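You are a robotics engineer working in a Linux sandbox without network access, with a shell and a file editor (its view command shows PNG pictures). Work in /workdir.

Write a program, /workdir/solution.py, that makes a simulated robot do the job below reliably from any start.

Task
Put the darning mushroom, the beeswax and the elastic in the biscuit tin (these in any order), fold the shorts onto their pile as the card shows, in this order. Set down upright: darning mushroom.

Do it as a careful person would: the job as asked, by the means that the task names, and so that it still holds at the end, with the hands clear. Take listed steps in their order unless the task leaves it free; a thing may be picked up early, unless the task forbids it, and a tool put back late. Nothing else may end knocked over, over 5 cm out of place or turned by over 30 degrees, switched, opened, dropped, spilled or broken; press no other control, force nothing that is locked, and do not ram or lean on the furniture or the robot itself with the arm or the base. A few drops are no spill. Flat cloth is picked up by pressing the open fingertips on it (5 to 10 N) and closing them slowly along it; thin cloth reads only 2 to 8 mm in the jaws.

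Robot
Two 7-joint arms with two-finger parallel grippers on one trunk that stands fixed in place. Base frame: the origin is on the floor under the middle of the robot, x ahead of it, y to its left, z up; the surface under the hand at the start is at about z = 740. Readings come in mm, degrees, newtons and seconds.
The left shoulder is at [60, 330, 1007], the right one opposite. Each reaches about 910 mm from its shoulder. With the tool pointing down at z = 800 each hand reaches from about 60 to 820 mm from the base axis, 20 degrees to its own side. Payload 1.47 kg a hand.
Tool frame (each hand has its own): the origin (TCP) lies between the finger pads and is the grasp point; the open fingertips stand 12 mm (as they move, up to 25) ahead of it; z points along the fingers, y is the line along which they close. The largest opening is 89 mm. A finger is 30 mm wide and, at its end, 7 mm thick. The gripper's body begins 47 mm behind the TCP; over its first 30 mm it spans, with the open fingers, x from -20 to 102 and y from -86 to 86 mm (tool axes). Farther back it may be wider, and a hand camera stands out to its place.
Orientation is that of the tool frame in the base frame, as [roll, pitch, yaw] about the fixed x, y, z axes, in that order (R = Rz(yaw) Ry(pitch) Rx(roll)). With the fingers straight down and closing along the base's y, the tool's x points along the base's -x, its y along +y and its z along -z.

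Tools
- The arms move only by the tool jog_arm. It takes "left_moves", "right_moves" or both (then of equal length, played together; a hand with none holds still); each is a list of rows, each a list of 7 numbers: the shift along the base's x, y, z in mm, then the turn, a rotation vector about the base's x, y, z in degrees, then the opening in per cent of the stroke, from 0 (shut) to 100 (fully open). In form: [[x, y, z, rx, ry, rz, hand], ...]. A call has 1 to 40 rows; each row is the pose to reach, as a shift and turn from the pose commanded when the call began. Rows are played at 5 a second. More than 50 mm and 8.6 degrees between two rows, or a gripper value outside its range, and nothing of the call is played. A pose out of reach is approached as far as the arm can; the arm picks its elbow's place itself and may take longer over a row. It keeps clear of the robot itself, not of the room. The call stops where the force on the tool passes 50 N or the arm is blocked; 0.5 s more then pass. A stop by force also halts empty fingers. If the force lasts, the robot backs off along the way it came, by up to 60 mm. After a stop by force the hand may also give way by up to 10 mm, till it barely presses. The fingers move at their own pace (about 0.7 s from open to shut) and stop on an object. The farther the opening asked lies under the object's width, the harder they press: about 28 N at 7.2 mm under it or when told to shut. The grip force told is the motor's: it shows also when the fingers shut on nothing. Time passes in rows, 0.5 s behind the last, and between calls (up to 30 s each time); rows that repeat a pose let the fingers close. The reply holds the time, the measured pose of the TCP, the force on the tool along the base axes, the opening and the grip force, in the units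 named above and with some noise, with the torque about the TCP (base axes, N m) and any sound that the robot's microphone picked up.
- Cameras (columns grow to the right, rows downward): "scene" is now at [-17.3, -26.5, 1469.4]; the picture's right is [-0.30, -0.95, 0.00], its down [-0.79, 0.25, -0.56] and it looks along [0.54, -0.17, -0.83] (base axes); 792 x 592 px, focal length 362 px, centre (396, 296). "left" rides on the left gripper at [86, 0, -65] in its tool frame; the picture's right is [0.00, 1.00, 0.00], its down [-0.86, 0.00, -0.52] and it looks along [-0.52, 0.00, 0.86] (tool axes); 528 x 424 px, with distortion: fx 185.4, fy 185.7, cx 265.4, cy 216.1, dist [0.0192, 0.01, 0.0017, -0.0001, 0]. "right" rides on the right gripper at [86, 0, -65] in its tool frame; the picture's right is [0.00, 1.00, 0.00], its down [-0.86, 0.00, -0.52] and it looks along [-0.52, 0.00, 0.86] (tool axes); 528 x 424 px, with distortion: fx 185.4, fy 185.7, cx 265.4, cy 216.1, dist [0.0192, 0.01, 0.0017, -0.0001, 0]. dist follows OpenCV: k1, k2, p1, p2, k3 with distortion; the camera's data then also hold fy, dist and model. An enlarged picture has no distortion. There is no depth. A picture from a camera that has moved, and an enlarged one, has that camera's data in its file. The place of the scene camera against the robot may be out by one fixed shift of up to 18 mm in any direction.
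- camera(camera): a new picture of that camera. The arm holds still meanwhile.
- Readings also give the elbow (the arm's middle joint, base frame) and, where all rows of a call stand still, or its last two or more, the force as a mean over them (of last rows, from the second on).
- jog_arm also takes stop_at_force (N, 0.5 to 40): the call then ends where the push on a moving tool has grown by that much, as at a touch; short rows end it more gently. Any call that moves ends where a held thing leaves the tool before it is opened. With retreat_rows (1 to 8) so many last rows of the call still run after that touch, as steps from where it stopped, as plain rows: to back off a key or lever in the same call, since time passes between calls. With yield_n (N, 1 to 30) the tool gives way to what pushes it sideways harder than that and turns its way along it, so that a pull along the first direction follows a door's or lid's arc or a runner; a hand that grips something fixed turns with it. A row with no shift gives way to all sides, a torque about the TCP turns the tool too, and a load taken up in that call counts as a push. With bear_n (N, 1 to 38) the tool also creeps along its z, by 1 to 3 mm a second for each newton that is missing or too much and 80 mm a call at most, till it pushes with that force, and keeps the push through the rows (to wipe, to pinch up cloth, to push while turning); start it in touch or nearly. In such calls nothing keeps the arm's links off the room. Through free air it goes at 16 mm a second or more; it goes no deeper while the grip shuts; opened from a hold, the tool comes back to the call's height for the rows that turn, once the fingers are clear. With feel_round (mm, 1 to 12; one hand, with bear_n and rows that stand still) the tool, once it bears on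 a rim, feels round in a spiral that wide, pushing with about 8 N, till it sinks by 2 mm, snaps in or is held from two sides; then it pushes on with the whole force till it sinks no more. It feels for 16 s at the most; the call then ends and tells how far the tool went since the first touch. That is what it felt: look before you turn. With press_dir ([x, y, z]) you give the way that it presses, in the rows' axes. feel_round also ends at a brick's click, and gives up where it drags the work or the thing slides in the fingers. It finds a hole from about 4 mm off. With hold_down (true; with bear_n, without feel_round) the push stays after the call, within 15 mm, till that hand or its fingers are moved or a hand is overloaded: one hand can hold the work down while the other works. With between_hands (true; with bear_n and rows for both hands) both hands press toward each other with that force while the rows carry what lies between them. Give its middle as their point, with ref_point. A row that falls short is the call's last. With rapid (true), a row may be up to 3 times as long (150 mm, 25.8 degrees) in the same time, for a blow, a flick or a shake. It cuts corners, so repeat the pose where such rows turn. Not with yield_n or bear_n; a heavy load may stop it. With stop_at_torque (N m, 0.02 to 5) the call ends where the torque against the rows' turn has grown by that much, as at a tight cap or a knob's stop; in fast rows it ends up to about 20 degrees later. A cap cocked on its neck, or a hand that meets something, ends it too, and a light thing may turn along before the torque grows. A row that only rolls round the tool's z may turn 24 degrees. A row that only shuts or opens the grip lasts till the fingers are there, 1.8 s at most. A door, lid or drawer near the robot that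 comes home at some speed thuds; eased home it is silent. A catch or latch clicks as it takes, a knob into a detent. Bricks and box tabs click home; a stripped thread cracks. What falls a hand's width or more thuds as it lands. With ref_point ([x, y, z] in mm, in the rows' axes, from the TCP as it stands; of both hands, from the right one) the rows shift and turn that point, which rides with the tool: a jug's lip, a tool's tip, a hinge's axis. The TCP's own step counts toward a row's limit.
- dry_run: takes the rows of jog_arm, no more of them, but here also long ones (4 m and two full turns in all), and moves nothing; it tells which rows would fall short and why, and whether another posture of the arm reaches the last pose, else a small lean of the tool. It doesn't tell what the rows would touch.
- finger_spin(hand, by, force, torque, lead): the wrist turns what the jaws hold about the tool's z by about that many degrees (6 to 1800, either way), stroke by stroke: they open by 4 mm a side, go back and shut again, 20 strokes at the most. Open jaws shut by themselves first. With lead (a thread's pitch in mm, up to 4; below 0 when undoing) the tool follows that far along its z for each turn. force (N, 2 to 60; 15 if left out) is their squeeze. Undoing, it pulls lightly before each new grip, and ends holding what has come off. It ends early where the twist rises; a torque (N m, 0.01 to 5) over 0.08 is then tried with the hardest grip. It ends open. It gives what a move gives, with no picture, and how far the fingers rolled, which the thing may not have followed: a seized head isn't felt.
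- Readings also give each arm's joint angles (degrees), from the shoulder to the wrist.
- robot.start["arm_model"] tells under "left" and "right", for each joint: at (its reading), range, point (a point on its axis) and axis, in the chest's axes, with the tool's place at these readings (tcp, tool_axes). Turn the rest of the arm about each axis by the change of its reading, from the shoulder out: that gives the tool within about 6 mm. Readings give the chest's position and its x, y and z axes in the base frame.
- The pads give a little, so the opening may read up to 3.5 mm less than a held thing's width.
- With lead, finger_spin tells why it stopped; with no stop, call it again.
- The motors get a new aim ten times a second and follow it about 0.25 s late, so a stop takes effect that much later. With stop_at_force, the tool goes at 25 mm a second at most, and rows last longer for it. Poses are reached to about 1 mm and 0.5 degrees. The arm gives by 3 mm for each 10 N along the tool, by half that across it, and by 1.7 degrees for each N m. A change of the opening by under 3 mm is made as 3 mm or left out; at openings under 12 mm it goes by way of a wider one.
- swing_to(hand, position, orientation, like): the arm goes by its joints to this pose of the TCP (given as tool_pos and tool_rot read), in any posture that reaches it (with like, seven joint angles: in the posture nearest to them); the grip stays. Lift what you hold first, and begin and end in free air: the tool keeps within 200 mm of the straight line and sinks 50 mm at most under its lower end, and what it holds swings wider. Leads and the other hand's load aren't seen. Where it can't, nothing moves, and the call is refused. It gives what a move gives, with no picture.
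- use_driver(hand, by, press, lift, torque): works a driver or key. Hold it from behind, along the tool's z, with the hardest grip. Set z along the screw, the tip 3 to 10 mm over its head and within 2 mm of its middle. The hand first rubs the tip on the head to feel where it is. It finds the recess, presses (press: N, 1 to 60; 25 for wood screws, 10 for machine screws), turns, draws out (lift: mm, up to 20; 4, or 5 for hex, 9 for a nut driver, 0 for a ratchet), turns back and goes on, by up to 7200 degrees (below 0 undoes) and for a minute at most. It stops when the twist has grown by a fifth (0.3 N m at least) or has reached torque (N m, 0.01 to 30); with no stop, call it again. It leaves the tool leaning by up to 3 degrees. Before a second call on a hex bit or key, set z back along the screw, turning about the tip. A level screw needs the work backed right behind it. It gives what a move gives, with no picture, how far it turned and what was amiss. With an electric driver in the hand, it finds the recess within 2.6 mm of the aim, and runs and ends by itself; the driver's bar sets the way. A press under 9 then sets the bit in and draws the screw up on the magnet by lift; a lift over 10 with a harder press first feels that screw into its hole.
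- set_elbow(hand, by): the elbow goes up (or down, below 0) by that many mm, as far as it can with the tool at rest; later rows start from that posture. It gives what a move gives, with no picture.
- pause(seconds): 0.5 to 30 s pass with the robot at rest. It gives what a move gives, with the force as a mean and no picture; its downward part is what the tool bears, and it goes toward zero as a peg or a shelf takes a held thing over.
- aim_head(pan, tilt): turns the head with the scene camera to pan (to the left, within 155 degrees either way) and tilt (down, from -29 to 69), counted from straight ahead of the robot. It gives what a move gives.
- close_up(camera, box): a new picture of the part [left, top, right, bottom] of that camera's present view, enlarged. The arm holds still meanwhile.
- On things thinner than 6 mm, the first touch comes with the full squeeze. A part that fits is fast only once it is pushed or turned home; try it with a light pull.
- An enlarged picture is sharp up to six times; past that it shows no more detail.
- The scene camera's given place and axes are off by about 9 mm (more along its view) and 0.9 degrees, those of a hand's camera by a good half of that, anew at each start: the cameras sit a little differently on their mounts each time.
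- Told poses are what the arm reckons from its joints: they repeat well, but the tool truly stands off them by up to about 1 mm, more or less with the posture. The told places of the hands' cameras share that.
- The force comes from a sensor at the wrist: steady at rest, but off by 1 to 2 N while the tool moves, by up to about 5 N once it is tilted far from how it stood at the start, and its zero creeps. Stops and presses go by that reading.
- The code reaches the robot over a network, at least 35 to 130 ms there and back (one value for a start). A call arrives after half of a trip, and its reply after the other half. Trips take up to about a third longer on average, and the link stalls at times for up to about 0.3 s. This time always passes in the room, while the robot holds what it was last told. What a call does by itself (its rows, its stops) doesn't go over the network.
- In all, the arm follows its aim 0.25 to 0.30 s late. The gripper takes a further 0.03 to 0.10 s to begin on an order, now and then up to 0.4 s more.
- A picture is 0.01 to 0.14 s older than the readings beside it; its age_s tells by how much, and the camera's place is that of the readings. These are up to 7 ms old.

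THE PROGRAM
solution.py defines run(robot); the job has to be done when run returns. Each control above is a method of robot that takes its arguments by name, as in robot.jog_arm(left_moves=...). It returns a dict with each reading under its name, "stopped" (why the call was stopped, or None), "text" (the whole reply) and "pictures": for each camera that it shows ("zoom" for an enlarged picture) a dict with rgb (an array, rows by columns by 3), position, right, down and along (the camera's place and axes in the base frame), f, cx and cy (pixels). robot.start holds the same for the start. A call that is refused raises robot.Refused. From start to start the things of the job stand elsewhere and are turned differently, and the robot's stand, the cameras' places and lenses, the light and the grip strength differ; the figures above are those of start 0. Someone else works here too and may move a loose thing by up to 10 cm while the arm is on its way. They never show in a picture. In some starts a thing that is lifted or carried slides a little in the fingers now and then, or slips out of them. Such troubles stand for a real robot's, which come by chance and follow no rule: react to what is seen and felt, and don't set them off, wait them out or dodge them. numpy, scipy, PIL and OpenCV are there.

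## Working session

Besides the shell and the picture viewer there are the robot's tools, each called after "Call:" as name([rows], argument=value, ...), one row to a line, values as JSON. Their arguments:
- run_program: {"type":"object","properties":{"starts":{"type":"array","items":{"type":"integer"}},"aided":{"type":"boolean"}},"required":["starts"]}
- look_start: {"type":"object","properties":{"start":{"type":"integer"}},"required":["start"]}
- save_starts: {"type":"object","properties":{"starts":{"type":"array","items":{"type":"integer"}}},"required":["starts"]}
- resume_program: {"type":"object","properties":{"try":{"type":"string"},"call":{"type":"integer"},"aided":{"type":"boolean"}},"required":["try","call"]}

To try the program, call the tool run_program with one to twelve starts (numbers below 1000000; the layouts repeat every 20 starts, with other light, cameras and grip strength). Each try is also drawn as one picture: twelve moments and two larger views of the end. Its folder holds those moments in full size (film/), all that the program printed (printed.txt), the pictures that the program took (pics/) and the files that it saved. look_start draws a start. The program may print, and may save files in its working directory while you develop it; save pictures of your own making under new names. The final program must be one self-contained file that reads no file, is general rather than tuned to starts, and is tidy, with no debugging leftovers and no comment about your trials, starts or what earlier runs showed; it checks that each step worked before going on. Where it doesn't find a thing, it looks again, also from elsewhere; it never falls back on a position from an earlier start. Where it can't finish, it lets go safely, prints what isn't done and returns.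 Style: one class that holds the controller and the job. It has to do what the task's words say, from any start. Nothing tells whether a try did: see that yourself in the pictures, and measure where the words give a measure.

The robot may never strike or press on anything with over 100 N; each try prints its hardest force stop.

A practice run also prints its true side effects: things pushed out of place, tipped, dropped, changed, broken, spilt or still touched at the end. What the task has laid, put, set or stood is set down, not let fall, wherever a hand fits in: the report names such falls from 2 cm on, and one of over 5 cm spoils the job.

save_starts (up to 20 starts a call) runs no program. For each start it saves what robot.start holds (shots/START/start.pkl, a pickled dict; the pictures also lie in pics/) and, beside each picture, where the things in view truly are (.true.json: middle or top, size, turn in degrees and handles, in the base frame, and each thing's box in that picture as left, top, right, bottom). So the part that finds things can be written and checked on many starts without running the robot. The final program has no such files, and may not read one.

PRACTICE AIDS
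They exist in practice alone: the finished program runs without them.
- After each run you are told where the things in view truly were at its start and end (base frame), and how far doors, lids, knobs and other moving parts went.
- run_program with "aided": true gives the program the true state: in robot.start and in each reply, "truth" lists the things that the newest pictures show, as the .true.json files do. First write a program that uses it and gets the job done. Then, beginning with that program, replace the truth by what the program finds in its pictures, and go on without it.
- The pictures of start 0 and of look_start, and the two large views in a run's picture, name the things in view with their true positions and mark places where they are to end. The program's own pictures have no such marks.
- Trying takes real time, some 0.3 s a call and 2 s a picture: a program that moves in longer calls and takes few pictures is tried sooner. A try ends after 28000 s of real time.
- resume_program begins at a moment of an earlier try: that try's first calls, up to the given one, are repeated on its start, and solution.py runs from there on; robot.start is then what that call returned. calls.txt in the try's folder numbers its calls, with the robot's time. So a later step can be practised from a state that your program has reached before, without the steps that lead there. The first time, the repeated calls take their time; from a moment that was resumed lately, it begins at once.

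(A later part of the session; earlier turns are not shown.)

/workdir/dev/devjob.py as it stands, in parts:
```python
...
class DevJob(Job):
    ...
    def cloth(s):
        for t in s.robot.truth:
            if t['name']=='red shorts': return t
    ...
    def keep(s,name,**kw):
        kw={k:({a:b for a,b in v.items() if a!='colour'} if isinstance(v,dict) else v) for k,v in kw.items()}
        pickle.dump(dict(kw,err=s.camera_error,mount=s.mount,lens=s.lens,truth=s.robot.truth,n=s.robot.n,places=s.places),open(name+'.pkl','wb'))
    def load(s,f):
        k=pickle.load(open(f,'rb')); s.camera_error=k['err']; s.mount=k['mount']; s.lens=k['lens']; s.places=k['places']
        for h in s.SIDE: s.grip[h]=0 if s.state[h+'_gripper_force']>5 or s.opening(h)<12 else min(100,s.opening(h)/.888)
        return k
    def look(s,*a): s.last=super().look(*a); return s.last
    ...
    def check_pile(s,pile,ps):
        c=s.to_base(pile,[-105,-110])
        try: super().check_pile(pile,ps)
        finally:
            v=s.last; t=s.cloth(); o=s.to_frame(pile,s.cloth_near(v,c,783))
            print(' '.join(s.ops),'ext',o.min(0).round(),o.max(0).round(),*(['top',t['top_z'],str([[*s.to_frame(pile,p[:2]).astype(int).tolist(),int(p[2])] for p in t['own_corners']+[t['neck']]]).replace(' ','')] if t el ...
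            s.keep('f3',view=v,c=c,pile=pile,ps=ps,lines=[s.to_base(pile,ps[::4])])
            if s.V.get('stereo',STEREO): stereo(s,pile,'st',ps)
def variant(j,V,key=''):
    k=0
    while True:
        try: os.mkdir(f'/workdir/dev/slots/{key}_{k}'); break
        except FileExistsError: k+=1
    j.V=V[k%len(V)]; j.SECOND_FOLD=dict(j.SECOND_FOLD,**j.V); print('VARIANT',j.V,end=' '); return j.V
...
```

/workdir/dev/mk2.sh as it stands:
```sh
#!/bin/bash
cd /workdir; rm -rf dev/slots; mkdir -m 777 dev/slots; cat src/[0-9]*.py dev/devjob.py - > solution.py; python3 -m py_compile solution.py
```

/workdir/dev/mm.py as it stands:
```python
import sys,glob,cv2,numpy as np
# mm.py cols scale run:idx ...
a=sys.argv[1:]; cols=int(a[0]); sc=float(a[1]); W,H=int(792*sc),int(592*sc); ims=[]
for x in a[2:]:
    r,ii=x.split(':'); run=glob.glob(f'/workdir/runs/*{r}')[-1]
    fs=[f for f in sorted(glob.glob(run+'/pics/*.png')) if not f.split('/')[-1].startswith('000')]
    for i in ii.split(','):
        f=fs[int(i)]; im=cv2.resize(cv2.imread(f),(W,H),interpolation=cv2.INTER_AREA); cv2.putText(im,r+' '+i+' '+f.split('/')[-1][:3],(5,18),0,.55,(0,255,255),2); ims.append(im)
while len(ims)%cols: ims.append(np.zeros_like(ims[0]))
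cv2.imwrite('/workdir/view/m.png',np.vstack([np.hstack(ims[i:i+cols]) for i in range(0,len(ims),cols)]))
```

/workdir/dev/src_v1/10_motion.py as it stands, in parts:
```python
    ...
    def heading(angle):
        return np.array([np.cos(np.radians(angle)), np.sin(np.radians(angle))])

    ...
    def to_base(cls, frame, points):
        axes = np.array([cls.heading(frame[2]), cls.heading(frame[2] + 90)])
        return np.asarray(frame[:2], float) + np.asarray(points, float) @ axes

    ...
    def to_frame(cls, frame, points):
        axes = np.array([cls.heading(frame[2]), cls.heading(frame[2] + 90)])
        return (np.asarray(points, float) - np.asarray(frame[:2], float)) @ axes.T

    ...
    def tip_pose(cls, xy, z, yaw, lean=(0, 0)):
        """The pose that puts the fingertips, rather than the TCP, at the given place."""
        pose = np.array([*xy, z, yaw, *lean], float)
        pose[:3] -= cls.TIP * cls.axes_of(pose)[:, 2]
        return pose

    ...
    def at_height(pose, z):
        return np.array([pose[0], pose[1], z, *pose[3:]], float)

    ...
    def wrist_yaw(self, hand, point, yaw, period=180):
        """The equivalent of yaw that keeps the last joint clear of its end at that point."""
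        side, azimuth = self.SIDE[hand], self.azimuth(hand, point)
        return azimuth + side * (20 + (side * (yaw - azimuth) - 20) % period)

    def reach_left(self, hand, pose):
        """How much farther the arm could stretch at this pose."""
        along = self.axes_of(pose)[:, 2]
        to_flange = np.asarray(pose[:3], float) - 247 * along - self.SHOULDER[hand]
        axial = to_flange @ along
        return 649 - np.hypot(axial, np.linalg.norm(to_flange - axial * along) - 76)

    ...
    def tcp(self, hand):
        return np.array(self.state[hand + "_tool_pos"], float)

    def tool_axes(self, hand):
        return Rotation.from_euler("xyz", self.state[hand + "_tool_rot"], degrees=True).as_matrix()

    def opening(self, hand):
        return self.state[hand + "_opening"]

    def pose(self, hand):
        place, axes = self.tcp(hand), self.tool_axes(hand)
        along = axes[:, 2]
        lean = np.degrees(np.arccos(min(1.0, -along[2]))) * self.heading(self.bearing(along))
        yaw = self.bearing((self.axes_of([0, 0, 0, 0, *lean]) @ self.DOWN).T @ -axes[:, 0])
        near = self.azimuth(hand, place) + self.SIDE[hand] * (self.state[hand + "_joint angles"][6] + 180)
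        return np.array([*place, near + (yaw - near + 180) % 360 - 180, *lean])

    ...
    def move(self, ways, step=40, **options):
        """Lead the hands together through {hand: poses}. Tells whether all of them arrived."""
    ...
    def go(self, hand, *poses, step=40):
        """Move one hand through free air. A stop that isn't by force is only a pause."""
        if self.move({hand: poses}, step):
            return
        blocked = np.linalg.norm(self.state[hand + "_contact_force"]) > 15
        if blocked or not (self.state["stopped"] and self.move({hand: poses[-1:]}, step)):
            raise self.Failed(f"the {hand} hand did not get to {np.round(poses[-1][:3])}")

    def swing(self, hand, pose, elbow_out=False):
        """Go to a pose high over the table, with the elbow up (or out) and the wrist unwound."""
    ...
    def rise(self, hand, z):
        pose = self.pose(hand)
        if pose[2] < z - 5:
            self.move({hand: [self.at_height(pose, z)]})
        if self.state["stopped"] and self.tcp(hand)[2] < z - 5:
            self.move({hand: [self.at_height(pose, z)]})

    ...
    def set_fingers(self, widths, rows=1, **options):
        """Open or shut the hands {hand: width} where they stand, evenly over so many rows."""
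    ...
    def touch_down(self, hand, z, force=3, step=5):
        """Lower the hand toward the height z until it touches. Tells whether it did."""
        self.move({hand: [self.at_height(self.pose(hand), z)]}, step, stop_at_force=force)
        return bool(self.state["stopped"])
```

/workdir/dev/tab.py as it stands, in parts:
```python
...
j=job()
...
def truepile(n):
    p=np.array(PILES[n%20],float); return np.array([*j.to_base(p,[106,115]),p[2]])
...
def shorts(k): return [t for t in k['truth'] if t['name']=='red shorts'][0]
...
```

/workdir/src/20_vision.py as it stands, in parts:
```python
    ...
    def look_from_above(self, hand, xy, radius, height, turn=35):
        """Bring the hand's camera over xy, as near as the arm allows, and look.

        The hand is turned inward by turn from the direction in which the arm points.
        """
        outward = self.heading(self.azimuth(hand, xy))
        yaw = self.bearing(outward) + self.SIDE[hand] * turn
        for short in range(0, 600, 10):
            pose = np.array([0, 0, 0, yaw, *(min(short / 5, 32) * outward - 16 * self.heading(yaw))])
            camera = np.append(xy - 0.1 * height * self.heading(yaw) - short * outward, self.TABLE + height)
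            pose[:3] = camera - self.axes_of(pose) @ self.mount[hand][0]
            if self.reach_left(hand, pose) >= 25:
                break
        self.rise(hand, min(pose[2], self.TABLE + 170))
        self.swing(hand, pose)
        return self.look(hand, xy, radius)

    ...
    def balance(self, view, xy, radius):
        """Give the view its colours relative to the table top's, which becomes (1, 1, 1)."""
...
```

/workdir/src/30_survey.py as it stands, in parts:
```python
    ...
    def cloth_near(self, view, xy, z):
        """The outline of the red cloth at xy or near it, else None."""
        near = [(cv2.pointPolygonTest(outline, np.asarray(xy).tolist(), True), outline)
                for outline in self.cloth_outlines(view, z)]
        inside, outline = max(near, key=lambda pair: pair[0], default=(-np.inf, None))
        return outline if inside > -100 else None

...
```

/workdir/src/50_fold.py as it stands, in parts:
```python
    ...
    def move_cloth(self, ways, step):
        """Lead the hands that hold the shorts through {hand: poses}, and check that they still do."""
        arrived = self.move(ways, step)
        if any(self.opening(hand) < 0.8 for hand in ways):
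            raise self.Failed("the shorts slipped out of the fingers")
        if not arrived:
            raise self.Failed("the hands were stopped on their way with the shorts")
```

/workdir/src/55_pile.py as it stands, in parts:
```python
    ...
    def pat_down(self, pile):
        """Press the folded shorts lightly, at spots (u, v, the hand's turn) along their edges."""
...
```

```bash
cd /workdir && sed -n '/^9[3-9] \|^10[0-4] /p' runs/039_start350/log.txt | cut -c1-210 | grep -v cloth; grep -h "bear_n" runs/039_*/log.txt | grep -v " l \[" | cut -c1-130; python3 - <<'EOF'
import pickle,glob,numpy as np
np.set_printoptions(precision=1,suppress=True,linewidth=150)
for f in sorted(glob.glob('/workdir/runs/039*/f1.pkl')):
    k=pickle.load(open(f,'rb')); print(f[-10:-7],*[k['err'][c] for c in ('right','left','scene')])
EOF
```

```text
94 swing_to 156.7 {} r [581.8, -725.3, 985.6] F[0.0, 0.2, 0.0] o30.0 g0.0 [-53, 40, 19, 59, 3, 81, -94] e[210, -505, 1195] 
96 swing_to 158.8 {} r [562.1, -195.5, 1055.7] F[0.0, 0.4, 0.2] o30.0 g0.0 [2, 4, 6, 98, 15, 74, -82] e[135, -321, 1295] 
98 swing_to 160.4 {} r [555.1, -164.7, 889.9] F[0.3, 0.4, -0.2] o30.0 g0.1 [16, 14, 1, 111, 0, 54, -62] e[179, -292, 1277] 
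100 jog_arm 162.1 {} r [554.6, -163.7, 794.0] F[0.3, 0.2, 0.5] o64.1 g0.1 [17, 23, 1, 116, -1, 39, -60] e[218, -279, 1253] 
101 jog_arm 164.3 {'stop_at_force': 3} r [554.8, -163.7, 765.2] F[-0.6, -0.3, 2.4] o64.3 g0.8 [16, 27, 1, 116, -1, 35, -60] e[232, -276, 1243] stopped in row 8 (right hand): the force on the tool changed by as 
102 jog_arm 167.9 {'bear_n': 8, 'press_dir': [0, 0, -1]} r [556.6, -162.7, 769.5] F[1.0, -0.3, 8.0] o10.8 g25.5 [16, 27, 2, 116, -1, 36, -60] e[231, -275, 1244] 
103 jog_arm 168.9 {} r [556.6, -162.7, 769.5] F[0.9, -0.4, 8.2] o10.8 g25.3 [16, 27, 2, 116, -1, 36, -60] e[231, -275, 1244] 
104 jog_arm 171.9 {} r [552.2, -165.6, 995.7] F[0.3, 0.3, -1.9] o10.1 g23.9 [15, 8, 3, 101, 0, 70, -62] e[152, -302, 1289] 
102 jog_arm 167.9 {'bear_n': 8, 'press_dir': [0, 0, -1]} r [556.6, -162.7, 769.5] F[1.0, -0.3, 8.0] o10.8 g25.5 [16, 27, 2, 116, -
101 jog_arm 166.4 {'bear_n': 8, 'press_dir': [0, 0, -1]} r [521.0, -177.4, 769.4] F[1.0, -0.4, 7.5] o12.0 g28.3 [15, 21, 2, 126, -
101 jog_arm 179.4 {'bear_n': 8, 'press_dir': [0, 0, -1]} r [573.2, -131.1, 770.4] F[0.9, 0.0, 8.7] o6.8 g24.6 [19, 30, 1, 109, -1,
101 jog_arm 179.0 {'bear_n': 8, 'press_dir': [0, 0, -1]} r [585.5, -137.0, 769.8] F[-0.3, 0.6, 7.8] o7.2 g24.4 [18, 32, 1, 107, -2
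101 jog_arm 185.3 {'bear_n': 8, 'press_dir': [0, 0, -1]} r [572.1, -137.9, 769.7] F[0.0, -1.1, 7.8] o7.7 g20.7 [19, 30, 1, 110, -1
101 jog_arm 179.2 {'bear_n': 8, 'press_dir': [0, 0, -1]} r [571.9, -132.4, 772.0] F[0.5, -0.3, 8.8] o9.7 g22.7 [19, 30, 1, 110, -1
102 jog_arm 169.2 {'bear_n': 8, 'press_dir': [0, 0, -1]} r [560.8, -166.3, 770.8] F[-1.4, -0.5, 9.4] o8.8 g23.4 [16, 27, 1, 115, -
103 jog_arm 180.6 {'bear_n': 8, 'press_dir': [0, 0, -1]} r [558.3, -130.7, 769.4] F[-1.8, 0.1, 7.7] o8.1 g19.5 [20, 29, 1, 113, -1
101 jog_arm 172.8 {'bear_n': 8, 'press_dir': [0, 0, -1]} r [567.9, -132.8, 770.6] F[-1.7, 0.4, 8.5] o8.2 g25.1 [20, 30, 1, 111, -1
101 jog_arm 166.2 {'bear_n': 8, 'press_dir': [0, 0, -1]} r [467.9, -139.8, 771.0] F[-0.9, 1.0, 8.0] o10.8 g25.0 [17, 16, 7, 133, -
101 jog_arm 168.9 {'bear_n': 8, 'press_dir': [0, 0, -1]} r [566.9, -131.1, 770.7] F[0.4, 1.9, 7.4] o8.1 g26.8 [19, 29, 1, 111, -1,
128 jog_arm 205.8 {'bear_n': 8, 'press_dir': [0, 0, -1]} r [571.5, -139.3, 770.5] F[2.3, 0.6, 6.7] o11.2 g27.7 [19, 30, 1, 111, -1
350 [ 0.2 -4.6  1.6 -0.3  0.1  0.1] [  2.5  -4.1 -15.9   0.1   0.6  -0.1] [-13.3   6.4 -24.5   0.5   1.3   0.1]
360 [ 2.7 -0.8  4.4  0.4  0.1  0.1] [-4.6  5.2  3.3  0.3 -0.2  0.1] [-9.   3.   5.5 -0.3 -0.6  0.5]
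362 [-0.  -9.4 -4.9 -0.6  0.3  0.2] [ 0.  -5.6  2.4  0.1 -0.2  0.2] [-9.5 -9.2 11.3 -0.5 -0.1 -0.2]
365 [ 4.9 -0.8 11.9  0.4  0.1  0.4] [-2.  -2.6 -0.3  0.1 -0.3 -0.4] [-5.3 -6.5  2.5 -0.2 -0.3  0.4]
366 [-0.4 -0.3  5.1  0.4  0.1 -0. ] [-2.1  1.  -0.  -0.5  0.2  0.3] [ 3.1  9.7  6.8 -1.  -0.2 -0.1]
369 [-4.  -2.   0.1 -0.3  0.6  0.1] [-3.1 -9.5  1.3 -0.5 -0.  -0.1] [-10.5  -7.1  26.    0.8   0.2   0.2]
370 [-0.7 -4.9 -8.9 -1.1  0.   0.2] [ -7.3   3.2 -13.   -0.3   0.4   0.3] [ 7.  -0.6 -5.5  1.4  0.9 -0. ]
371 [ 0.7  1.8 -0.8 -0.2 -0.3 -0.5] [ 2.4 -0.2  7.3  0.  -0.5 -0. ] [-6.5 -8.  31.3 -0.9  0.7 -0. ]
375 [ 4.2 -2.6 -4.8 -0.1  0.2  0.2] [-2.5 -2.3 -6.7  0.5 -0.   0.2] [ 9.5  1.8  6.1 -0.  -0.7  0.2]
377 [-3.7 -3.   1.4 -0.8  0.3  0.3] [ 5.1 -2.3 -5.6 -0.4 -0.6 -0.2] [12.8  0.5 14.  -0.4 -0.3 -0.5]
379 [ 2.6  0.5  0.4  0.1 -0.8 -0.1] [-1.6  0.9  2.7  0.2 -0.3 -0.1] [14.9  4.6 -0.1  0.3  0.5 -0.2]
382 [ 4.1  6.9 -7.8  0.5  0.6 -0. ] [ 0.8 -4.3 10.1 -0.6  0.4 -0.2] [-3.5  6.3  8.6  0.5  0.9  0.4]
```

```bash
cd /workdir && cat > dev/r_p2.py <<'EOF'
def S(a): return str(np.round(a).astype(int).tolist()).replace(' ','')
def pts(j,fr): t=j.cloth(); return np.array([[*j.to_frame(fr,p[:2]),p[2]] for p in t['own_corners']+[t['neck']]])
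def main(j):
    k=j.load(SRC+'/f1.pkl'); V=variant(j,VARIANTS); c=k['corner']; p=j.pose('right')
    xy=j.to_base(c,[-197,-92]); pose=j.tip_pose(xy,748,p[3]); fr=np.array([*xy,c[2]])
    j.grip['right']=100*V['w']/j.STROKE
    j.move({'right':[j.at_height(pose,pose[2]+a) for a in (70,22)]}); j.touch_down('right',pose[2]-15); a=pts(j,fr)
    if V['pre']: j.set_fingers({'right':V['w']},rows=3,bear_n=V['pre'],press_dir=[0,0,-1])
    print('pre',j.state['right_contact_force'],j.state['right_ft_torque'],j.tcp('right')[2],end=' ')
    j.set_fingers({'right':0},rows=V.get('rows',8),bear_n=V['f'],press_dir=[0,0,-1]); j.set_fingers({'right':0})
    print('op',j.opening('right'),'drawn',S((pts(j,fr)-a)[:,:2]),'top',j.cloth()['top_z'])
    j.go('right',j.at_height(pose,1001),step=20); b=pts(j,fr); b[:,2]-=j.tcp('right')[2]-23; print(j.opening('right'),'lift',S(b))
EOF
(echo "SRC='/workdir/runs/039_start350'; VARIANTS=[dict(w=64,f=8,pre=0),dict(w=64,f=8,pre=8),dict(w=78,f=10,pre=10),dict(w=64,f=13,pre=13)]"; cat dev/r_p2.py) | dev/mk2.sh; sed -n 96,101p runs/039_start350/calls.txt
```

```text
96 158.8 s swing_to
97 158.9 s close_up
98 160.4 s swing_to
99 160.5 s close_up
100 162.1 s jog_arm
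101 164.3 s jog_arm
```

Call:
resume_program(try="039_start350", call=99, aided=true)

```text
start 350: the program ran to its end; ended at 173 s after 5 calls; force stops 0; side effects: school shorts is still touched; picture: runs/040_start350/film.png
truly, at the start (base frame, mm): darning mushroom middle [455.0, 72.0, 768.0], turned 166.0 degrees; biscuit tin top [645.0, 55.0, 744.0], turned -90.0 degrees; beeswax middle [415.0, 178.0, 750.0], turned -81.0 degrees; elastic middle [482.0, -42.0, 753.0], turned -82.0 degrees; red shorts middle [609.0, -330.0, 743.0], its own corners (two of the hem, then the upper outer ends) [[428.0, -90.0, 748.0], [428.0, -570.0, 748.0], [792.0, -478.0, 748.0], [791.0, -186.0, 752.0]], the middle of its top edge [792.0, -330.0, 742.0], 100% lying open; biscuit tin middle [645.0, 55.0, 757.0], turned -90.0 degrees
truly, at the end (base frame, mm): darning mushroom middle [622.0, 78.0, 772.0], turned 135.0 degrees; biscuit tin top [645.0, 55.0, 744.0], turned -90.0 degrees; beeswax middle [613.0, 20.0, 754.0], turned -90.0 degrees; elastic middle [685.0, 42.0, 756.0], turned -131.0 degrees; red shorts middle [556.0, -169.0, 887.0], its own corners (two of the hem, then the upper outer ends) [[506.0, -219.0, 800.0], [537.0, -232.0, 776.0], [552.0, -211.0, 785.0], [586.0, -198.0, 808.0]], the middle of its top edge [621.0, -100.0, 799.0], 13% lying open; biscuit tin middle [645.0, 55.0, 757.0], turned -90.0 degrees
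VARIANT {'w': 64, 'f': 8, 'pre': 0} pre [-0.7, -0.2, 2.7] [-0.01, -0.01, 0.0] 765.0 op 10.8 drawn [[11,20],[9,9],[-11,-1],[-21,7],[-14,-10]] top 775.0
10.3 lift [[-36,-62,-174],[-5,-69,-197],[8,-46,-188],[39,-28,-165],[58,73,-173]]
```

Call:
resume_program(try="039_start350", call=99, aided=true)

```text
start 350: the program ran to its end; ended at 173 s after 6 calls; force stops 0; side effects: school shorts is still touched; picture: runs/041_start350/film.png
truly, at the start (base frame, mm): darning mushroom middle [455.0, 72.0, 768.0], turned 166.0 degrees; biscuit tin top [645.0, 55.0, 744.0], turned -90.0 degrees; beeswax middle [415.0, 178.0, 750.0], turned -81.0 degrees; elastic middle [482.0, -42.0, 753.0], turned -82.0 degrees; red shorts middle [609.0, -330.0, 743.0], its own corners (two of the hem, then the upper outer ends) [[428.0, -90.0, 748.0], [428.0, -570.0, 748.0], [792.0, -478.0, 748.0], [791.0, -186.0, 752.0]], the middle of its top edge [792.0, -330.0, 742.0], 100% lying open; biscuit tin middle [645.0, 55.0, 757.0], turned -90.0 degrees
truly, at the end (base frame, mm): darning mushroom middle [622.0, 78.0, 772.0], turned 135.0 degrees; biscuit tin top [645.0, 55.0, 744.0], turned -90.0 degrees; beeswax middle [613.0, 20.0, 754.0], turned -90.0 degrees; elastic middle [685.0, 42.0, 756.0], turned -131.0 degrees; red shorts middle [554.0, -168.0, 887.0], its own corners (two of the hem, then the upper outer ends) [[506.0, -225.0, 801.0], [535.0, -230.0, 776.0], [551.0, -211.0, 785.0], [580.0, -194.0, 807.0]], the middle of its top edge [615.0, -101.0, 798.0], 12% lying open; biscuit tin middle [645.0, 55.0, 757.0], turned -90.0 degrees
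VARIANT {'w': 64, 'f': 8, 'pre': 8} pre [-1.1, 0.0, 7.3] [-0.02, 0.06, -0.01] 764.2 op 10.3 drawn [[12,20],[9,9],[-11,-1],[-20,6],[-14,-10]] top 775.0
10.1 lift [[-33,-68,-174],[-3,-67,-198],[8,-47,-189],[33,-25,-167],[51,72,-176]]
```

Call:
resume_program(try="039_start350", call=99, aided=true)

```text
start 350: the program ran to its end; ended at 175 s after 6 calls; force stops 0; side effects: school shorts is still touched; picture: runs/042_start350/film.png
truly, at the start (base frame, mm): darning mushroom middle [455.0, 72.0, 768.0], turned 166.0 degrees; biscuit tin top [645.0, 55.0, 744.0], turned -90.0 degrees; beeswax middle [415.0, 178.0, 750.0], turned -81.0 degrees; elastic middle [482.0, -42.0, 753.0], turned -82.0 degrees; red shorts middle [609.0, -330.0, 743.0], its own corners (two of the hem, then the upper outer ends) [[428.0, -90.0, 748.0], [428.0, -570.0, 748.0], [792.0, -478.0, 748.0], [791.0, -186.0, 752.0]], the middle of its top edge [792.0, -330.0, 742.0], 100% lying open; biscuit tin middle [645.0, 55.0, 757.0], turned -90.0 degrees
truly, at the end (base frame, mm): darning mushroom middle [622.0, 78.0, 772.0], turned 135.0 degrees; biscuit tin top [645.0, 55.0, 744.0], turned -90.0 degrees; beeswax middle [613.0, 20.0, 754.0], turned -90.0 degrees; elastic middle [685.0, 42.0, 756.0], turned -131.0 degrees; red shorts middle [548.0, -169.0, 899.0], its own corners (two of the hem, then the upper outer ends) [[499.0, -239.0, 814.0], [530.0, -236.0, 792.0], [523.0, -206.0, 797.0], [560.0, -193.0, 815.0]], the middle of its top edge [602.0, -103.0, 804.0], 11% lying open; biscuit tin middle [645.0, 55.0, 757.0], turned -90.0 degrees
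VARIANT {'w': 78, 'f': 10, 'pre': 10} pre [-1.9, -1.5, 9.5] [-0.01, 0.23, 0.03] 760.0 op 10.8 drawn [[21,22],[18,15],[-22,-1],[-30,6],[-23,-8]] top 784.0
10.3 lift [[-43,-83,-158],[-12,-75,-180],[-24,-46,-175],[11,-28,-157],[38,68,-167]]
```

Call:
resume_program(try="039_start350", call=99, aided=true)

```text
start 350: the program ran to its end; ended at 174 s after 6 calls; force stops 0; side effects: school shorts is still touched; picture: runs/043_start350/film.png
truly, at the start (base frame, mm): darning mushroom middle [455.0, 72.0, 768.0], turned 166.0 degrees; biscuit tin top [645.0, 55.0, 744.0], turned -90.0 degrees; beeswax middle [415.0, 178.0, 750.0], turned -81.0 degrees; elastic middle [482.0, -42.0, 753.0], turned -82.0 degrees; red shorts middle [609.0, -330.0, 743.0], its own corners (two of the hem, then the upper outer ends) [[428.0, -90.0, 748.0], [428.0, -570.0, 748.0], [792.0, -478.0, 748.0], [791.0, -186.0, 752.0]], the middle of its top edge [792.0, -330.0, 742.0], 100% lying open; biscuit tin middle [645.0, 55.0, 757.0], turned -90.0 degrees
truly, at the end (base frame, mm): darning mushroom middle [622.0, 78.0, 772.0], turned 135.0 degrees; biscuit tin top [645.0, 55.0, 744.0], turned -90.0 degrees; beeswax middle [613.0, 20.0, 754.0], turned -90.0 degrees; elastic middle [685.0, 42.0, 756.0], turned -131.0 degrees; red shorts middle [555.0, -170.0, 884.0], its own corners (two of the hem, then the upper outer ends) [[511.0, -225.0, 797.0], [542.0, -230.0, 772.0], [555.0, -214.0, 782.0], [585.0, -195.0, 804.0]], the middle of its top edge [619.0, -103.0, 795.0], 12% lying open; biscuit tin middle [645.0, 55.0, 757.0], turned -90.0 degrees
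VARIANT {'w': 64, 'f': 13, 'pre': 13} pre [-2.9, -1.1, 13.4] [0.0, 0.36, 0.01] 763.6 op 10.8 drawn [[12,22],[10,11],[-11,-1],[-20,7],[-13,-10]] top 775.0
10.1 lift [[-28,-67,-174],[3,-66,-198],[11,-49,-188],[37,-25,-166],[55,71,-175]]
```

```bash
cd /workdir && cat > dev/r_p3.py <<'EOF'
def S(a): return str(np.round(a).astype(int).tolist()).replace(' ','')
def pts(j,fr): t=j.cloth(); return np.array([[*j.to_frame(fr,p[:2]),p[2]] for p in t['own_corners']+[t['neck']]])
def main(j):
    k=j.load(SRC+'/f1.pkl'); c=k['corner']; p=j.pose('right')
    for w,a in SCAN:
        P=pts(j,c); u0=P[2:4,0].mean()
        xy=j.to_base(c,[u0-a,-92]); pose=j.tip_pose(xy,748,p[3]); fr=np.array([*xy,c[2]])
        j.grip['right']=100*w/j.STROKE
        j.move({'right':[j.at_height(pose,pose[2]+a_) for a_ in (25,12)]}); j.touch_down('right',pose[2]-15); A=pts(j,fr)
        j.set_fingers({'right':0},rows=8,bear_n=8,press_dir=[0,0,-1])
        print(w,a,'before',S(A[:,0]),'op',j.opening('right'),'drawn',S((pts(j,fr)-A)[:,0]),'top',j.cloth()['top_z'])
        j.set_fingers({'right':w},rows=8,bear_n=8,press_dir=[0,0,-1]); j.rise('right',800)
EOF
(echo "SRC='/workdir/runs/039_start350'; SCAN=[(w,a) for w in (64,76,88) for a in (186,190,194,198,202,206)]"; cat dev/r_p3.py) | dev/mk2.sh
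```

```text
(no output)
```

Call:
resume_program(try="039_start350", call=99, aided=true)

```text
start 350: the program ran to its end; ended at 376 s after 90 calls; force stops 0; side effects: none; picture: runs/044_start350/film.png
truly, at the start (base frame, mm): darning mushroom middle [455.0, 72.0, 768.0], turned 166.0 degrees; biscuit tin top [645.0, 55.0, 744.0], turned -90.0 degrees; beeswax middle [415.0, 178.0, 750.0], turned -81.0 degrees; elastic middle [482.0, -42.0, 753.0], turned -82.0 degrees; red shorts middle [609.0, -330.0, 743.0], its own corners (two of the hem, then the upper outer ends) [[428.0, -90.0, 748.0], [428.0, -570.0, 748.0], [792.0, -478.0, 748.0], [791.0, -186.0, 752.0]], the middle of its top edge [792.0, -330.0, 742.0], 100% lying open; biscuit tin middle [645.0, 55.0, 757.0], turned -90.0 degrees
truly, at the end (base frame, mm): darning mushroom middle [622.0, 78.0, 772.0], turned 135.0 degrees; biscuit tin top [645.0, 55.0, 744.0], turned -90.0 degrees; beeswax middle [613.0, 20.0, 754.0], turned -90.0 degrees; elastic middle [685.0, 42.0, 756.0], turned -131.0 degrees; red shorts middle [538.0, -155.0, 749.0], its own corners (two of the hem, then the upper outer ends) [[356.0, -240.0, 754.0], [354.0, -246.0, 744.0], [701.0, -200.0, 744.0], [692.0, -204.0, 759.0]], the middle of its top edge [706.0, -67.0, 759.0], 46% lying open; biscuit tin middle [645.0, 55.0, 757.0], turned -90.0 degrees
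64 186 before [-172,-173,189,183,188] op 11.5 drawn [13,10,-15,-26,-18] top 777.0
64 190 before [-163,-163,195,185,191] op 9.6 drawn [17,14,-23,-25,-19] top 785.0
64 194 before [-154,-155,199,189,195] op 7.9 drawn [16,13,-18,-24,-19] top 786.0
64 198 before [-148,-150,203,193,196] op 7.9 drawn [13,12,-19,-26,-19] top 787.0
64 202 before [-142,-144,208,195,198] op 8.9 drawn [14,13,-21,-24,-18] top 787.0
64 206 before [-135,-137,212,200,202] op 7.2 drawn [13,11,-15,-22,-15] top 785.0
76 186 before [-153,-155,192,180,182] op 9.1 drawn [20,19,-15,-30,-16] top 788.0
76 190 before [-146,-147,198,182,187] op 7.7 drawn [19,18,-22,-26,-21] top 788.0
76 194 before [-139,-140,202,186,189] op 7.7 drawn [15,14,-26,-27,-22] top 788.0
76 198 before [-139,-140,205,191,192] op 8.9 drawn [16,14,-28,-27,-24] top 791.0
76 202 before [-137,-139,208,196,194] op 10.1 drawn [15,14,-29,-28,-22] top 789.0
76 206 before [-132,-134,212,200,199] op 8.9 drawn [22,22,-24,-23,-18] top 790.0
88 186 before [-146,-148,191,181,180] op 7.9 drawn [24,23,-38,-38,-30] top 794.0
88 190 before [-138,-140,194,186,180] op 8.4 drawn [19,18,-32,-32,-20] top 797.0
88 194 before [-136,-139,198,190,185] op 8.9 drawn [21,21,-33,-34,-24] top 796.0
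88 198 before [-133,-136,202,194,189] op 7.9 drawn [19,18,-26,-27,-23] top 792.0
88 202 before [-138,-139,206,198,188] op 8.9 drawn [27,22,-28,-28,-21] top 793.0
88 206 before [-128,-130,210,202,191] op 9.1 drawn [20,19,-31,-32,-21] top 793.0
```

```bash
cd /workdir && cat > dev/r_l1.py <<'EOF'
def S(a): return str(np.round(a).astype(int).tolist()).replace(' ','')
def pts(j,fr): t=j.cloth(); return np.array([[*j.to_frame(fr,p[:2]),p[2]] for p in t['own_corners']+[t['neck']]])
def main(j):
    src=min(SRC,key=lambda s:np.linalg.norm(pickle.load(open(f'/workdir/runs/{s}/f1.pkl','rb'))['corner'][:2]+[-197,-92]-j.tcp('right')[:2]) ) if len(SRC)>1 else SRC[0]
    k=j.load(f'/workdir/runs/{src}/f1.pkl'); V=dict(w=80,hang=166,inside=25,left=6,last=22,over=60,aside=48,lean0=0,lean1=42,n=3,a=197,b=92,gain=1,up=45); V.update(variant(j,VARIANTS)); c=k['corner']; pile=k['pile']; ps=k['ps']
    turn=j.wrist_yaw('right',j.to_base(pile,[0,-100]),pile[2]-90)-pile[2]
    pinch=j.tip_pose(j.to_base(c,[-V['a'],-V['b']]),748,c[2]+turn); hang=V['hang']
    j.pinch({'right':pinch},V['w'],8,3)
    def held(u,aside,height,lean):
        xy=j.to_base(pile,[u,V['left']-V['b']-aside])
        for forward in range(int(lean),50,2):
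            pose=j.tip_pose(xy,768+height,pile[2]+turn,forward*j.heading(pile[2]))
            if j.reach_left('right',pose)>=15: break
        return pose
    end=-210+V['inside']; aside=V['aside']
    j.move_cloth({'right':[j.at_height(pinch,768+hang+60)]},20); b=pts(j,np.array([*j.tcp('right')[:2],c[2]])); b[:,2]-=j.tcp('right')[2]-23; print('lift',S(b))
    arc=[]
    for i in range(V['n']):
        over=next((u for u in range(V['over'],0,-5) if np.hypot(*held(u,aside,hang+V['up'],0)[4:])<42),0)
        span=min(over-end,hang+20)
        j.move_cloth({'right':arc[::-1]+[held(over,aside,hang+V['up'],V['lean0'])]},25); j.state=j.robot.pause(seconds=2)
        print(' over',over,'aside',round(aside),'lean',round(np.hypot(*j.pose('right')[4:])),'hang',S(pts(j,pile)[[0,1,4]]),end=' ')
        arc=[held(over-span*np.sin(np.radians(a)),aside*(1-a/90),max(hang*np.cos(np.radians(a)),V['last']),np.interp(a,[0,60],[V['lean0'],V['lean1']])) for a in range(0,91,10)]
        j.move_cloth({'right':arc+[held(end,0,V['last'],V['lean1'])]},15)
        P=pts(j,pile); print('laid',S(P),j.opening('right'))
        m=j.to_base(pile,[-60,-90]); j.keep(f'l{i}',view=j.look('scene',m,170),hand=j.look('right',m,170),c=j.to_base(pile,[-105,-110]),pile=pile,ps=ps)
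        aside+=V['gain']*(P[4,1]+3)
    j.set_fingers({'right':25},rows=3)
    back=j.pose('right')-np.append(45*j.tool_axes('right')[:,2],np.zeros(3)); j.go('right',back,j.at_height(back,back[2]+60),step=20); j.rise('right',900)
    j.pat_down(pile); j.grip['right']=100; j.rise('right',900); j.check_pile(pile,ps)
EOF
(echo "SRC=['039_start379']; VARIANTS=[{}]"; cat dev/r_l1.py) | dev/mk2.sh; for s in 379 362 370 365 382; do grep -B2 "'bear_n': 8" runs/039_start$s/log.txt | head -1 | cut -c1-60; done
```

```text
99 jog_arm 162.8 {} r [565.1, -133.8, 792.7] F[-0.1, 0.1, 0.
99 jog_arm 173.5 {} r [570.6, -132.0, 792.1] F[0.1, 0.0, 0.3
100 jog_arm 163.8 {} r [559.2, -167.1, 792.5] F[0.2, 0.0, 0.
99 jog_arm 168.1 {} r [583.6, -138.4, 792.3] F[-0.3, 0.3, 0.
126 jog_arm 200.5 {} r [568.3, -139.6, 793.9] F[0.2, 0.2, -0
```

Call:
resume_program(try="039_start379", call=98, aided=true)

```text
start 379: the program ran to its end; ended at 266 s after 51 calls; force stops 0; side effects: none; picture: runs/045_start379/film.png
truly, at the start (base frame, mm): darning mushroom middle [497.0, 266.0, 768.0], turned -176.0 degrees; biscuit tin top [645.0, 255.0, 744.0], turned -90.0 degrees; beeswax middle [542.0, 137.0, 750.0], turned -46.0 degrees; elastic middle [414.0, 146.0, 753.0], turned 134.0 degrees; red shorts middle [609.0, -130.0, 743.0], its own corners (two of the hem, then the upper outer ends) [[428.0, 110.0, 748.0], [428.0, -370.0, 748.0], [792.0, -278.0, 748.0], [791.0, 14.0, 752.0]], the middle of its top edge [792.0, -130.0, 742.0], 100% lying open; biscuit tin middle [645.0, 255.0, 757.0], turned -90.0 degrees
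truly, at the end (base frame, mm): darning mushroom middle [640.0, 279.0, 772.0], turned -57.0 degrees; biscuit tin top [645.0, 255.0, 744.0], turned -90.0 degrees; beeswax middle [616.0, 224.0, 754.0], turned -90.0 degrees; elastic middle [687.0, 242.0, 756.0], turned -118.0 degrees; red shorts middle [596.0, -520.0, 784.0], its own corners (two of the hem, then the upper outer ends) [[637.0, -552.0, 772.0], [695.0, -593.0, 772.0], [720.0, -513.0, 773.0], [708.0, -518.0, 799.0]], the middle of its top edge [662.0, -389.0, 785.0], 29% lying open; folded red shorts middle [614.0, -535.0, 763.0], turned -65.0 degrees; folded red shorts middle [596.0, -538.0, 747.0], turned -68.0 degrees
VARIANT {} lift [[-33,-95,-144],[-6,-84,-158],[3,-47,-184],[44,-35,-162],[55,62,-178]]
 over 60 aside 48 lean 16 hang [[16,-220,830],[46,-219,820],[107,-65,803]] laid [[-76,-221,772],[-61,-219,778],[-6,-145,775],[-18,-136,805],[-2,-15,794]] 7.0
 over 60 aside 36 lean 14 hang [[-5,-172,825],[22,-188,816],[95,-48,801]] laid [[-86,-177,772],[-52,-210,775],[-3,-141,775],[-16,-132,804],[-3,-9,792]] 6.7
 over 60 aside 29 lean 14 hang [[3,-151,833],[24,-179,813],[98,-42,801]] laid [[-93,-143,772],[-55,-206,772],[-2,-142,775],[-18,-132,804],[-4,-10,792]] 6.7
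P7.0 7.0 7.0 7.0 6.7 6.7 6.7 6.7 ext [-221. -221.] [-2. -1.] top 805.0 [[-92,-142,772],[-57,-204,772],[-1,-142,773],[-14,-141,799],[-1,-5,785]]
```

```bash
cd /workdir && python3 dev/mm.py 4 0.46 045_start379:0,1,2,3,4,5,6,7
```

```text
(no output)
```

View /workdir/view/m.png

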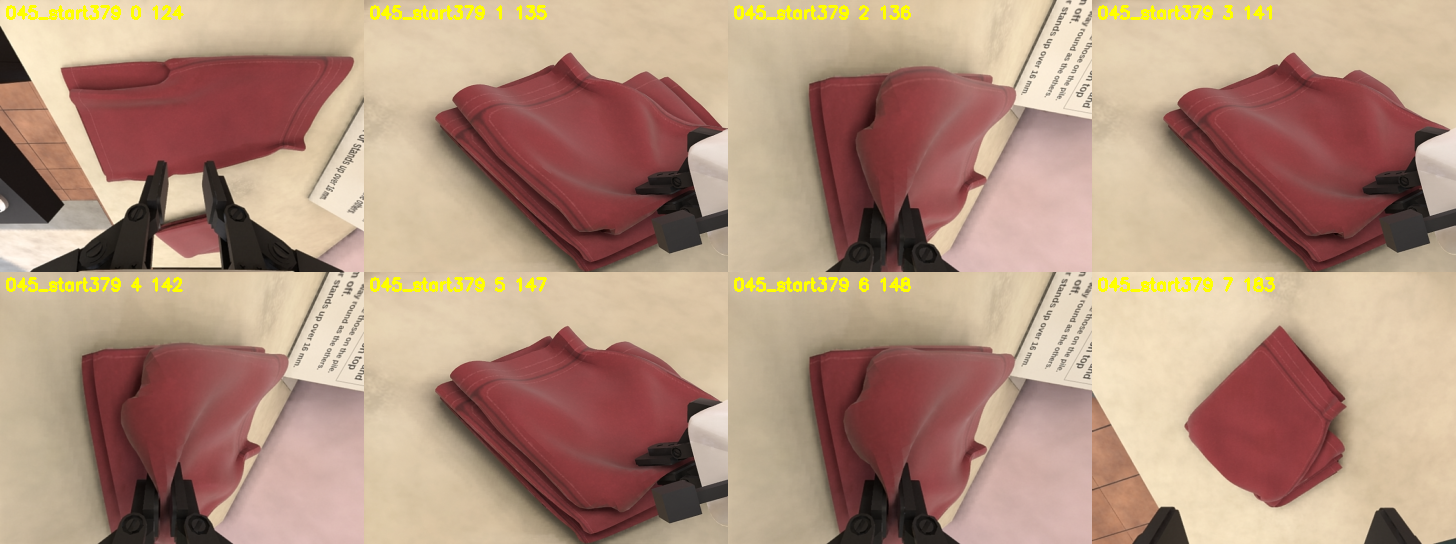

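```bash
cd /workdir && cat > dev/t_c.py <<'EOF'
exec(open('/workdir/dev/tab.py').read().split("if __name__")[0])
for d in sorted(glob.glob('/workdir/runs/039_*')):
    n=int(d.split('start')[1]); k=pickle.load(open(d+'/fp.pkl','rb')); tp=truepile(n); ps=k['ps']; pile=k['pile']
    c=j.to_base(pile,(ps.min(0)+ps.max(0))/2)
    k1=pickle.load(open(d+'/f1.pkl','rb')); j.camera_error=k1['err']; v=k1['view']; j.balance(v,k1['c'],260); o=j.cloth_near(v,k1['c'],752); u,w=j.to_frame(k1['corner'],o).T
    hem=np.median(u[(u<u.min()+25)&(abs(w+130)<70)]); P=pts(shorts(k1),k1['corner'])
    right=np.median(w[(abs(u+.54*-hem)<15)&(w<-100)])
    print(n,'pile size',np.ptp(ps,axis=0).round(),'centre',j.to_frame(tp,c).round(),'corner',j.to_frame(tp,pile[:2]).round(),'| len',-hem.round(),'right',right.round(),'true mid',round(P[:4,0].mean()-hem/2),'waist',P[2:,0].mean().round(),'neck v',P[4,1].round(),'hem v',P[:2,1].round())
EOF
python3 dev/t_c.py
```

```text
350 pile size [220. 230.] centre [-104. -110.] corner [3. 5.] | len 364.0 right -200.0 true mid -3 waist -5.0 neck v 5.0 hem v [-229. -235.]
360 pile size [214. 225.] centre [-105. -111.] corner [-1.  1.] | len 358.0 right -199.0 true mid -3 waist -2.0 neck v 7.0 hem v [-220. -228.]
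362 pile size [217. 225.] centre [-109. -111.] corner [-4.  2.] | len 357.0 right -201.0 true mid 0 waist 0.0 neck v 8.0 hem v [-230. -231.]
365 pile size [212. 222.] centre [-106. -110.] corner [-4.  2.] | len 355.0 right -198.0 true mid -3 waist 1.0 neck v 2.0 hem v [-222. -220.]
366 pile size [214. 223.] centre [-105. -111.] corner [-2.  1.] | len 356.0 right -199.0 true mid -4 waist -0.0 neck v 3.0 hem v [-227. -224.]
369 pile size [214. 223.] centre [-105. -112.] corner [-3.  1.] | len 356.0 right -199.0 true mid -2 waist -0.0 neck v 6.0 hem v [-223. -229.]
370 pile size [221. 234.] centre [-104. -111.] corner [4. 5.] | len 366.0 right -211.0 true mid -1 waist -5.0 neck v 5.0 hem v [-230. -236.]
371 pile size [214. 225.] centre [-105. -111.] corner [-2.  3.] | len 354.0 right -203.0 true mid -1 waist 1.0 neck v 5.0 hem v [-224. -233.]
375 pile size [211. 223.] centre [-105. -111.] corner [-2. -1.] | len 355.0 right -201.0 true mid -2 waist 2.0 neck v 5.0 hem v [-223. -224.]
377 pile size [210. 222.] centre [-102. -111.] corner [-2.  1.] | len 354.0 right -199.0 true mid -2 waist 0.0 neck v 6.0 hem v [-226. -223.]
379 pile size [215. 227.] centre [-104. -110.] corner [1. 2.] | len 360.0 right -204.0 true mid -1 waist 1.0 neck v 0.0 hem v [-230. -223.]
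382 pile size [215. 222.] centre [-108. -110.] corner [-6.  2.] | len 356.0 right -198.0 true mid 0 waist 1.0 neck v 6.0 hem v [-229. -228.]
```

```bash
cd /workdir && python3 - <<'EOF'
def sub(f,a,b,n=1):
    s=open(f).read(); assert s.count(a)>=1,(f,a); open(f,'w').write(s.replace(a,b,n))
sub('dev/r_l1.py',"n=3,a=197","n=1,pat=0,a=197")
sub('dev/r_l1.py',"""        m=j.to_base(pile,[-60,-90]); j.keep(f'l{i}',view=j.look('scene',m,170),hand=j.look('right',m,170),c=j.to_base(pile,[-105,-110]),pile=pile,ps=ps)\n""","")
sub('dev/r_l1.py',"j.pat_down(pile); j.grip['right']=100; j.rise('right',900); j.check_pile(pile,ps)","V['pat'] and j.pat_down(pile); j.check_pile(pile,ps)")
sub('dev/r_l1.py',"    src=min(SRC,key=lambda s:np.linalg.norm(pickle.load(open(f'/workdir/runs/{s}/f1.pkl','rb'))['corner'][:2]+[-197,-92]-j.tcp('right')[:2]) ) if len(SRC)>1 else SRC[0]\n","    src=min(SRC,key=lambda s:np.linalg.norm(pickle.load(open(f'/workdir/runs/{s}/f1.pkl','rb'))['corner'][:2]-[t for t in j.robot.truth if t['name']=='red shorts'][0]['neck'][:2]))\n")
sub('dev/r_l1.py',"variant(j,VARIANTS)","variant(j,VARIANTS,src)")
sub('src/20_vision.py',"        self.swing(hand, pose)\n","        if self.opening(hand) < 85:\n            self.set_fingers({hand: self.STROKE})\n        self.swing(hand, pose)\n")
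EOF
(echo "SRC=['039_start379','039_start362']; VARIANTS=[{},dict(aside=20),dict(b=84),dict(aside=20,b=100)]"; cat dev/r_l1.py) | dev/mk2.sh; python3 -c "
import pickle
for s in (379,362,365,382): k=pickle.load(open(f'/workdir/runs/039_start{s}/f1.pkl','rb')); print(k['corner'],[t['neck'] for t in k['truth'] if t['name']=='red shorts'])"
```

```text
[764.35851231 -46.92937218  -1.48028863] [[768.0, -47.0, 756.0]]
[773.4547274  -54.07498173  -4.12309709] [[774.0, -46.0, 753.0]]
[775.56668676 -36.34733797   3.11183873] [[781.0, -34.0, 752.0]]
[770.22996568 -60.59867026  -3.63086012] [[774.0, -55.0, 752.0]]
```

```bash
cd /workdir && python3 - <<'EOF'
s=open('dev/r_l1.py').read()
a=s.index("    src=min("); b=s.index("    k=j.load")
s=s[:a]+"""    C=lambda T:np.array([t for t in T if t['name']=='red shorts'][0]['own_corners'])
    src=min(SRC,key=lambda s:abs(C(pickle.load(open(f'/workdir/runs/{s}/f1.pkl','rb'))['truth'])-C(j.robot.truth)).sum())
"""+s[b:]
open('dev/r_l1.py','w').write(s)
EOF
(echo "SRC=['039_start379','039_start362']; VARIANTS=[{},dict(aside=20),dict(b=84),dict(aside=20,b=100)]"; cat dev/r_l1.py) | dev/mk2.sh
```

```text
(no output)
```

Call:
resume_program(try="039_start362", call=98, aided=true)

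```text
start 362: the program ran to its end; ended at 210 s after 14 calls; force stops 0; side effects: none; picture: runs/046_start362/film.png
truly, at the start (base frame, mm): darning mushroom middle [488.0, 239.0, 768.0], turned 158.0 degrees; biscuit tin top [695.0, 105.0, 744.0], turned -90.0 degrees; beeswax middle [434.0, -74.0, 750.0], turned -160.0 degrees; elastic middle [474.0, 158.0, 753.0], turned 10.0 degrees; red shorts middle [659.0, -280.0, 743.0], its own corners (two of the hem, then the upper outer ends) [[478.0, -40.0, 748.0], [478.0, -520.0, 748.0], [842.0, -428.0, 748.0], [841.0, -136.0, 752.0]], the middle of its top edge [842.0, -280.0, 742.0], 100% lying open; biscuit tin middle [695.0, 105.0, 757.0], turned -90.0 degrees
truly, at the end (base frame, mm): darning mushroom middle [668.0, 132.0, 772.0], turned -80.0 degrees; biscuit tin top [695.0, 105.0, 744.0], turned -90.0 degrees; beeswax middle [664.0, 73.0, 754.0], turned -90.0 degrees; elastic middle [731.0, 92.0, 756.0], turned 142.0 degrees; red shorts middle [713.0, -696.0, 788.0], its own corners (two of the hem, then the upper outer ends) [[741.0, -737.0, 772.0], [753.0, -794.0, 772.0], [808.0, -770.0, 776.0], [798.0, -766.0, 800.0]], the middle of its top edge [850.0, -646.0, 789.0], 28% lying open; folded red shorts middle [727.0, -715.0, 763.0], turned -104.0 degrees; folded red shorts middle [715.0, -708.0, 747.0], turned -107.0 degrees
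VARIANT {} lift [[-36,-84,-148],[-6,-76,-163],[16,-35,-184],[44,-20,-164],[37,83,-174]]
 over 0 aside 48 lean 48 hang [[-33,-141,812],[-6,-176,806],[50,-60,811]] laid [[-84,-134,772],[-58,-186,772],[-12,-150,777],[-24,-146,802],[0,-22,793]] 7.3
P8.4 7.3 7.3 7.3 ext [-226. -217.] [ 2. -2.] top 817.0 [[-84,-134,772],[-59,-186,772],[-11,-150,776],[-22,-148,800],[0,-20,789]]
```

Call:
resume_program(try="039_start362", call=98, aided=true)

```text
start 362: the program ran to its end; ended at 208 s after 14 calls; force stops 0; side effects: none; picture: runs/047_start362/film.png
truly, at the start (base frame, mm): darning mushroom middle [488.0, 239.0, 768.0], turned 158.0 degrees; biscuit tin top [695.0, 105.0, 744.0], turned -90.0 degrees; beeswax middle [434.0, -74.0, 750.0], turned -160.0 degrees; elastic middle [474.0, 158.0, 753.0], turned 10.0 degrees; red shorts middle [659.0, -280.0, 743.0], its own corners (two of the hem, then the upper outer ends) [[478.0, -40.0, 748.0], [478.0, -520.0, 748.0], [842.0, -428.0, 748.0], [841.0, -136.0, 752.0]], the middle of its top edge [842.0, -280.0, 742.0], 100% lying open; biscuit tin middle [695.0, 105.0, 757.0], turned -90.0 degrees
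truly, at the end (base frame, mm): darning mushroom middle [668.0, 132.0, 772.0], turned -80.0 degrees; biscuit tin top [695.0, 105.0, 744.0], turned -90.0 degrees; beeswax middle [664.0, 73.0, 754.0], turned -90.0 degrees; elastic middle [731.0, 92.0, 756.0], turned 142.0 degrees; red shorts middle [715.0, -690.0, 787.0], its own corners (two of the hem, then the upper outer ends) [[753.0, -707.0, 772.0], [764.0, -779.0, 772.0], [816.0, -757.0, 775.0], [804.0, -758.0, 798.0]], the middle of its top edge [850.0, -633.0, 788.0], 27% lying open; folded red shorts middle [727.0, -715.0, 763.0], turned -104.0 degrees; folded red shorts middle [715.0, -708.0, 747.0], turned -107.0 degrees
VARIANT {'aside': 20} lift [[-41,-88,-146],[-11,-81,-162],[7,-37,-183],[35,-27,-165],[41,82,-174]]
 over 0 aside 20 lean 48 hang [[-33,-114,811],[-3,-151,806],[46,-31,809]] laid [[-81,-102,772],[-53,-170,772],[-8,-135,777],[-22,-138,800],[-4,-9,791]] 7.3
P8.9 7.6 7.3 7.3 ext [-221. -217.] [-1. -1.] top 818.0 [[-79,-102,772],[-52,-169,772],[-6,-135,775],[-18,-139,798],[-2,-7,788]]
```

Call:
resume_program(try="039_start362", call=98, aided=true)

```text
start 362: the program ran to its end; ended at 209 s after 14 calls; force stops 0; side effects: none; picture: runs/048_start362/film.png
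truly, at the start (base frame, mm): darning mushroom middle [488.0, 239.0, 768.0], turned 158.0 degrees; biscuit tin top [695.0, 105.0, 744.0], turned -90.0 degrees; beeswax middle [434.0, -74.0, 750.0], turned -160.0 degrees; elastic middle [474.0, 158.0, 753.0], turned 10.0 degrees; red shorts middle [659.0, -280.0, 743.0], its own corners (two of the hem, then the upper outer ends) [[478.0, -40.0, 748.0], [478.0, -520.0, 748.0], [842.0, -428.0, 748.0], [841.0, -136.0, 752.0]], the middle of its top edge [842.0, -280.0, 742.0], 100% lying open; biscuit tin middle [695.0, 105.0, 757.0], turned -90.0 degrees
truly, at the end (base frame, mm): darning mushroom middle [668.0, 132.0, 772.0], turned -80.0 degrees; biscuit tin top [695.0, 105.0, 744.0], turned -90.0 degrees; beeswax middle [664.0, 73.0, 754.0], turned -90.0 degrees; elastic middle [731.0, 92.0, 756.0], turned 142.0 degrees; red shorts middle [715.0, -693.0, 788.0], its own corners (two of the hem, then the upper outer ends) [[767.0, -727.0, 772.0], [758.0, -793.0, 772.0], [808.0, -765.0, 775.0], [795.0, -767.0, 799.0]], the middle of its top edge [851.0, -647.0, 787.0], 27% lying open; folded red shorts middle [727.0, -715.0, 763.0], turned -104.0 degrees; folded red shorts middle [715.0, -708.0, 747.0], turned -107.0 degrees
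VARIANT {'b': 84} lift [[-43,-87,-153],[-17,-76,-169],[-3,-38,-185],[32,-29,-166],[36,75,-173]]
 over 0 aside 48 lean 48 hang [[-31,-130,802],[-11,-164,798],[52,-55,811]] laid [[-61,-118,772],[-56,-185,772],[-14,-145,777],[-27,-149,801],[1,-21,789]] 7.3
P9.2 7.6 7.3 7.3 ext [-219. -217.] [ 2. -1.] top 816.0 [[-61,-118,772],[-54,-184,772],[-12,-145,775],[-24,-150,799],[1,-20,787]]
```

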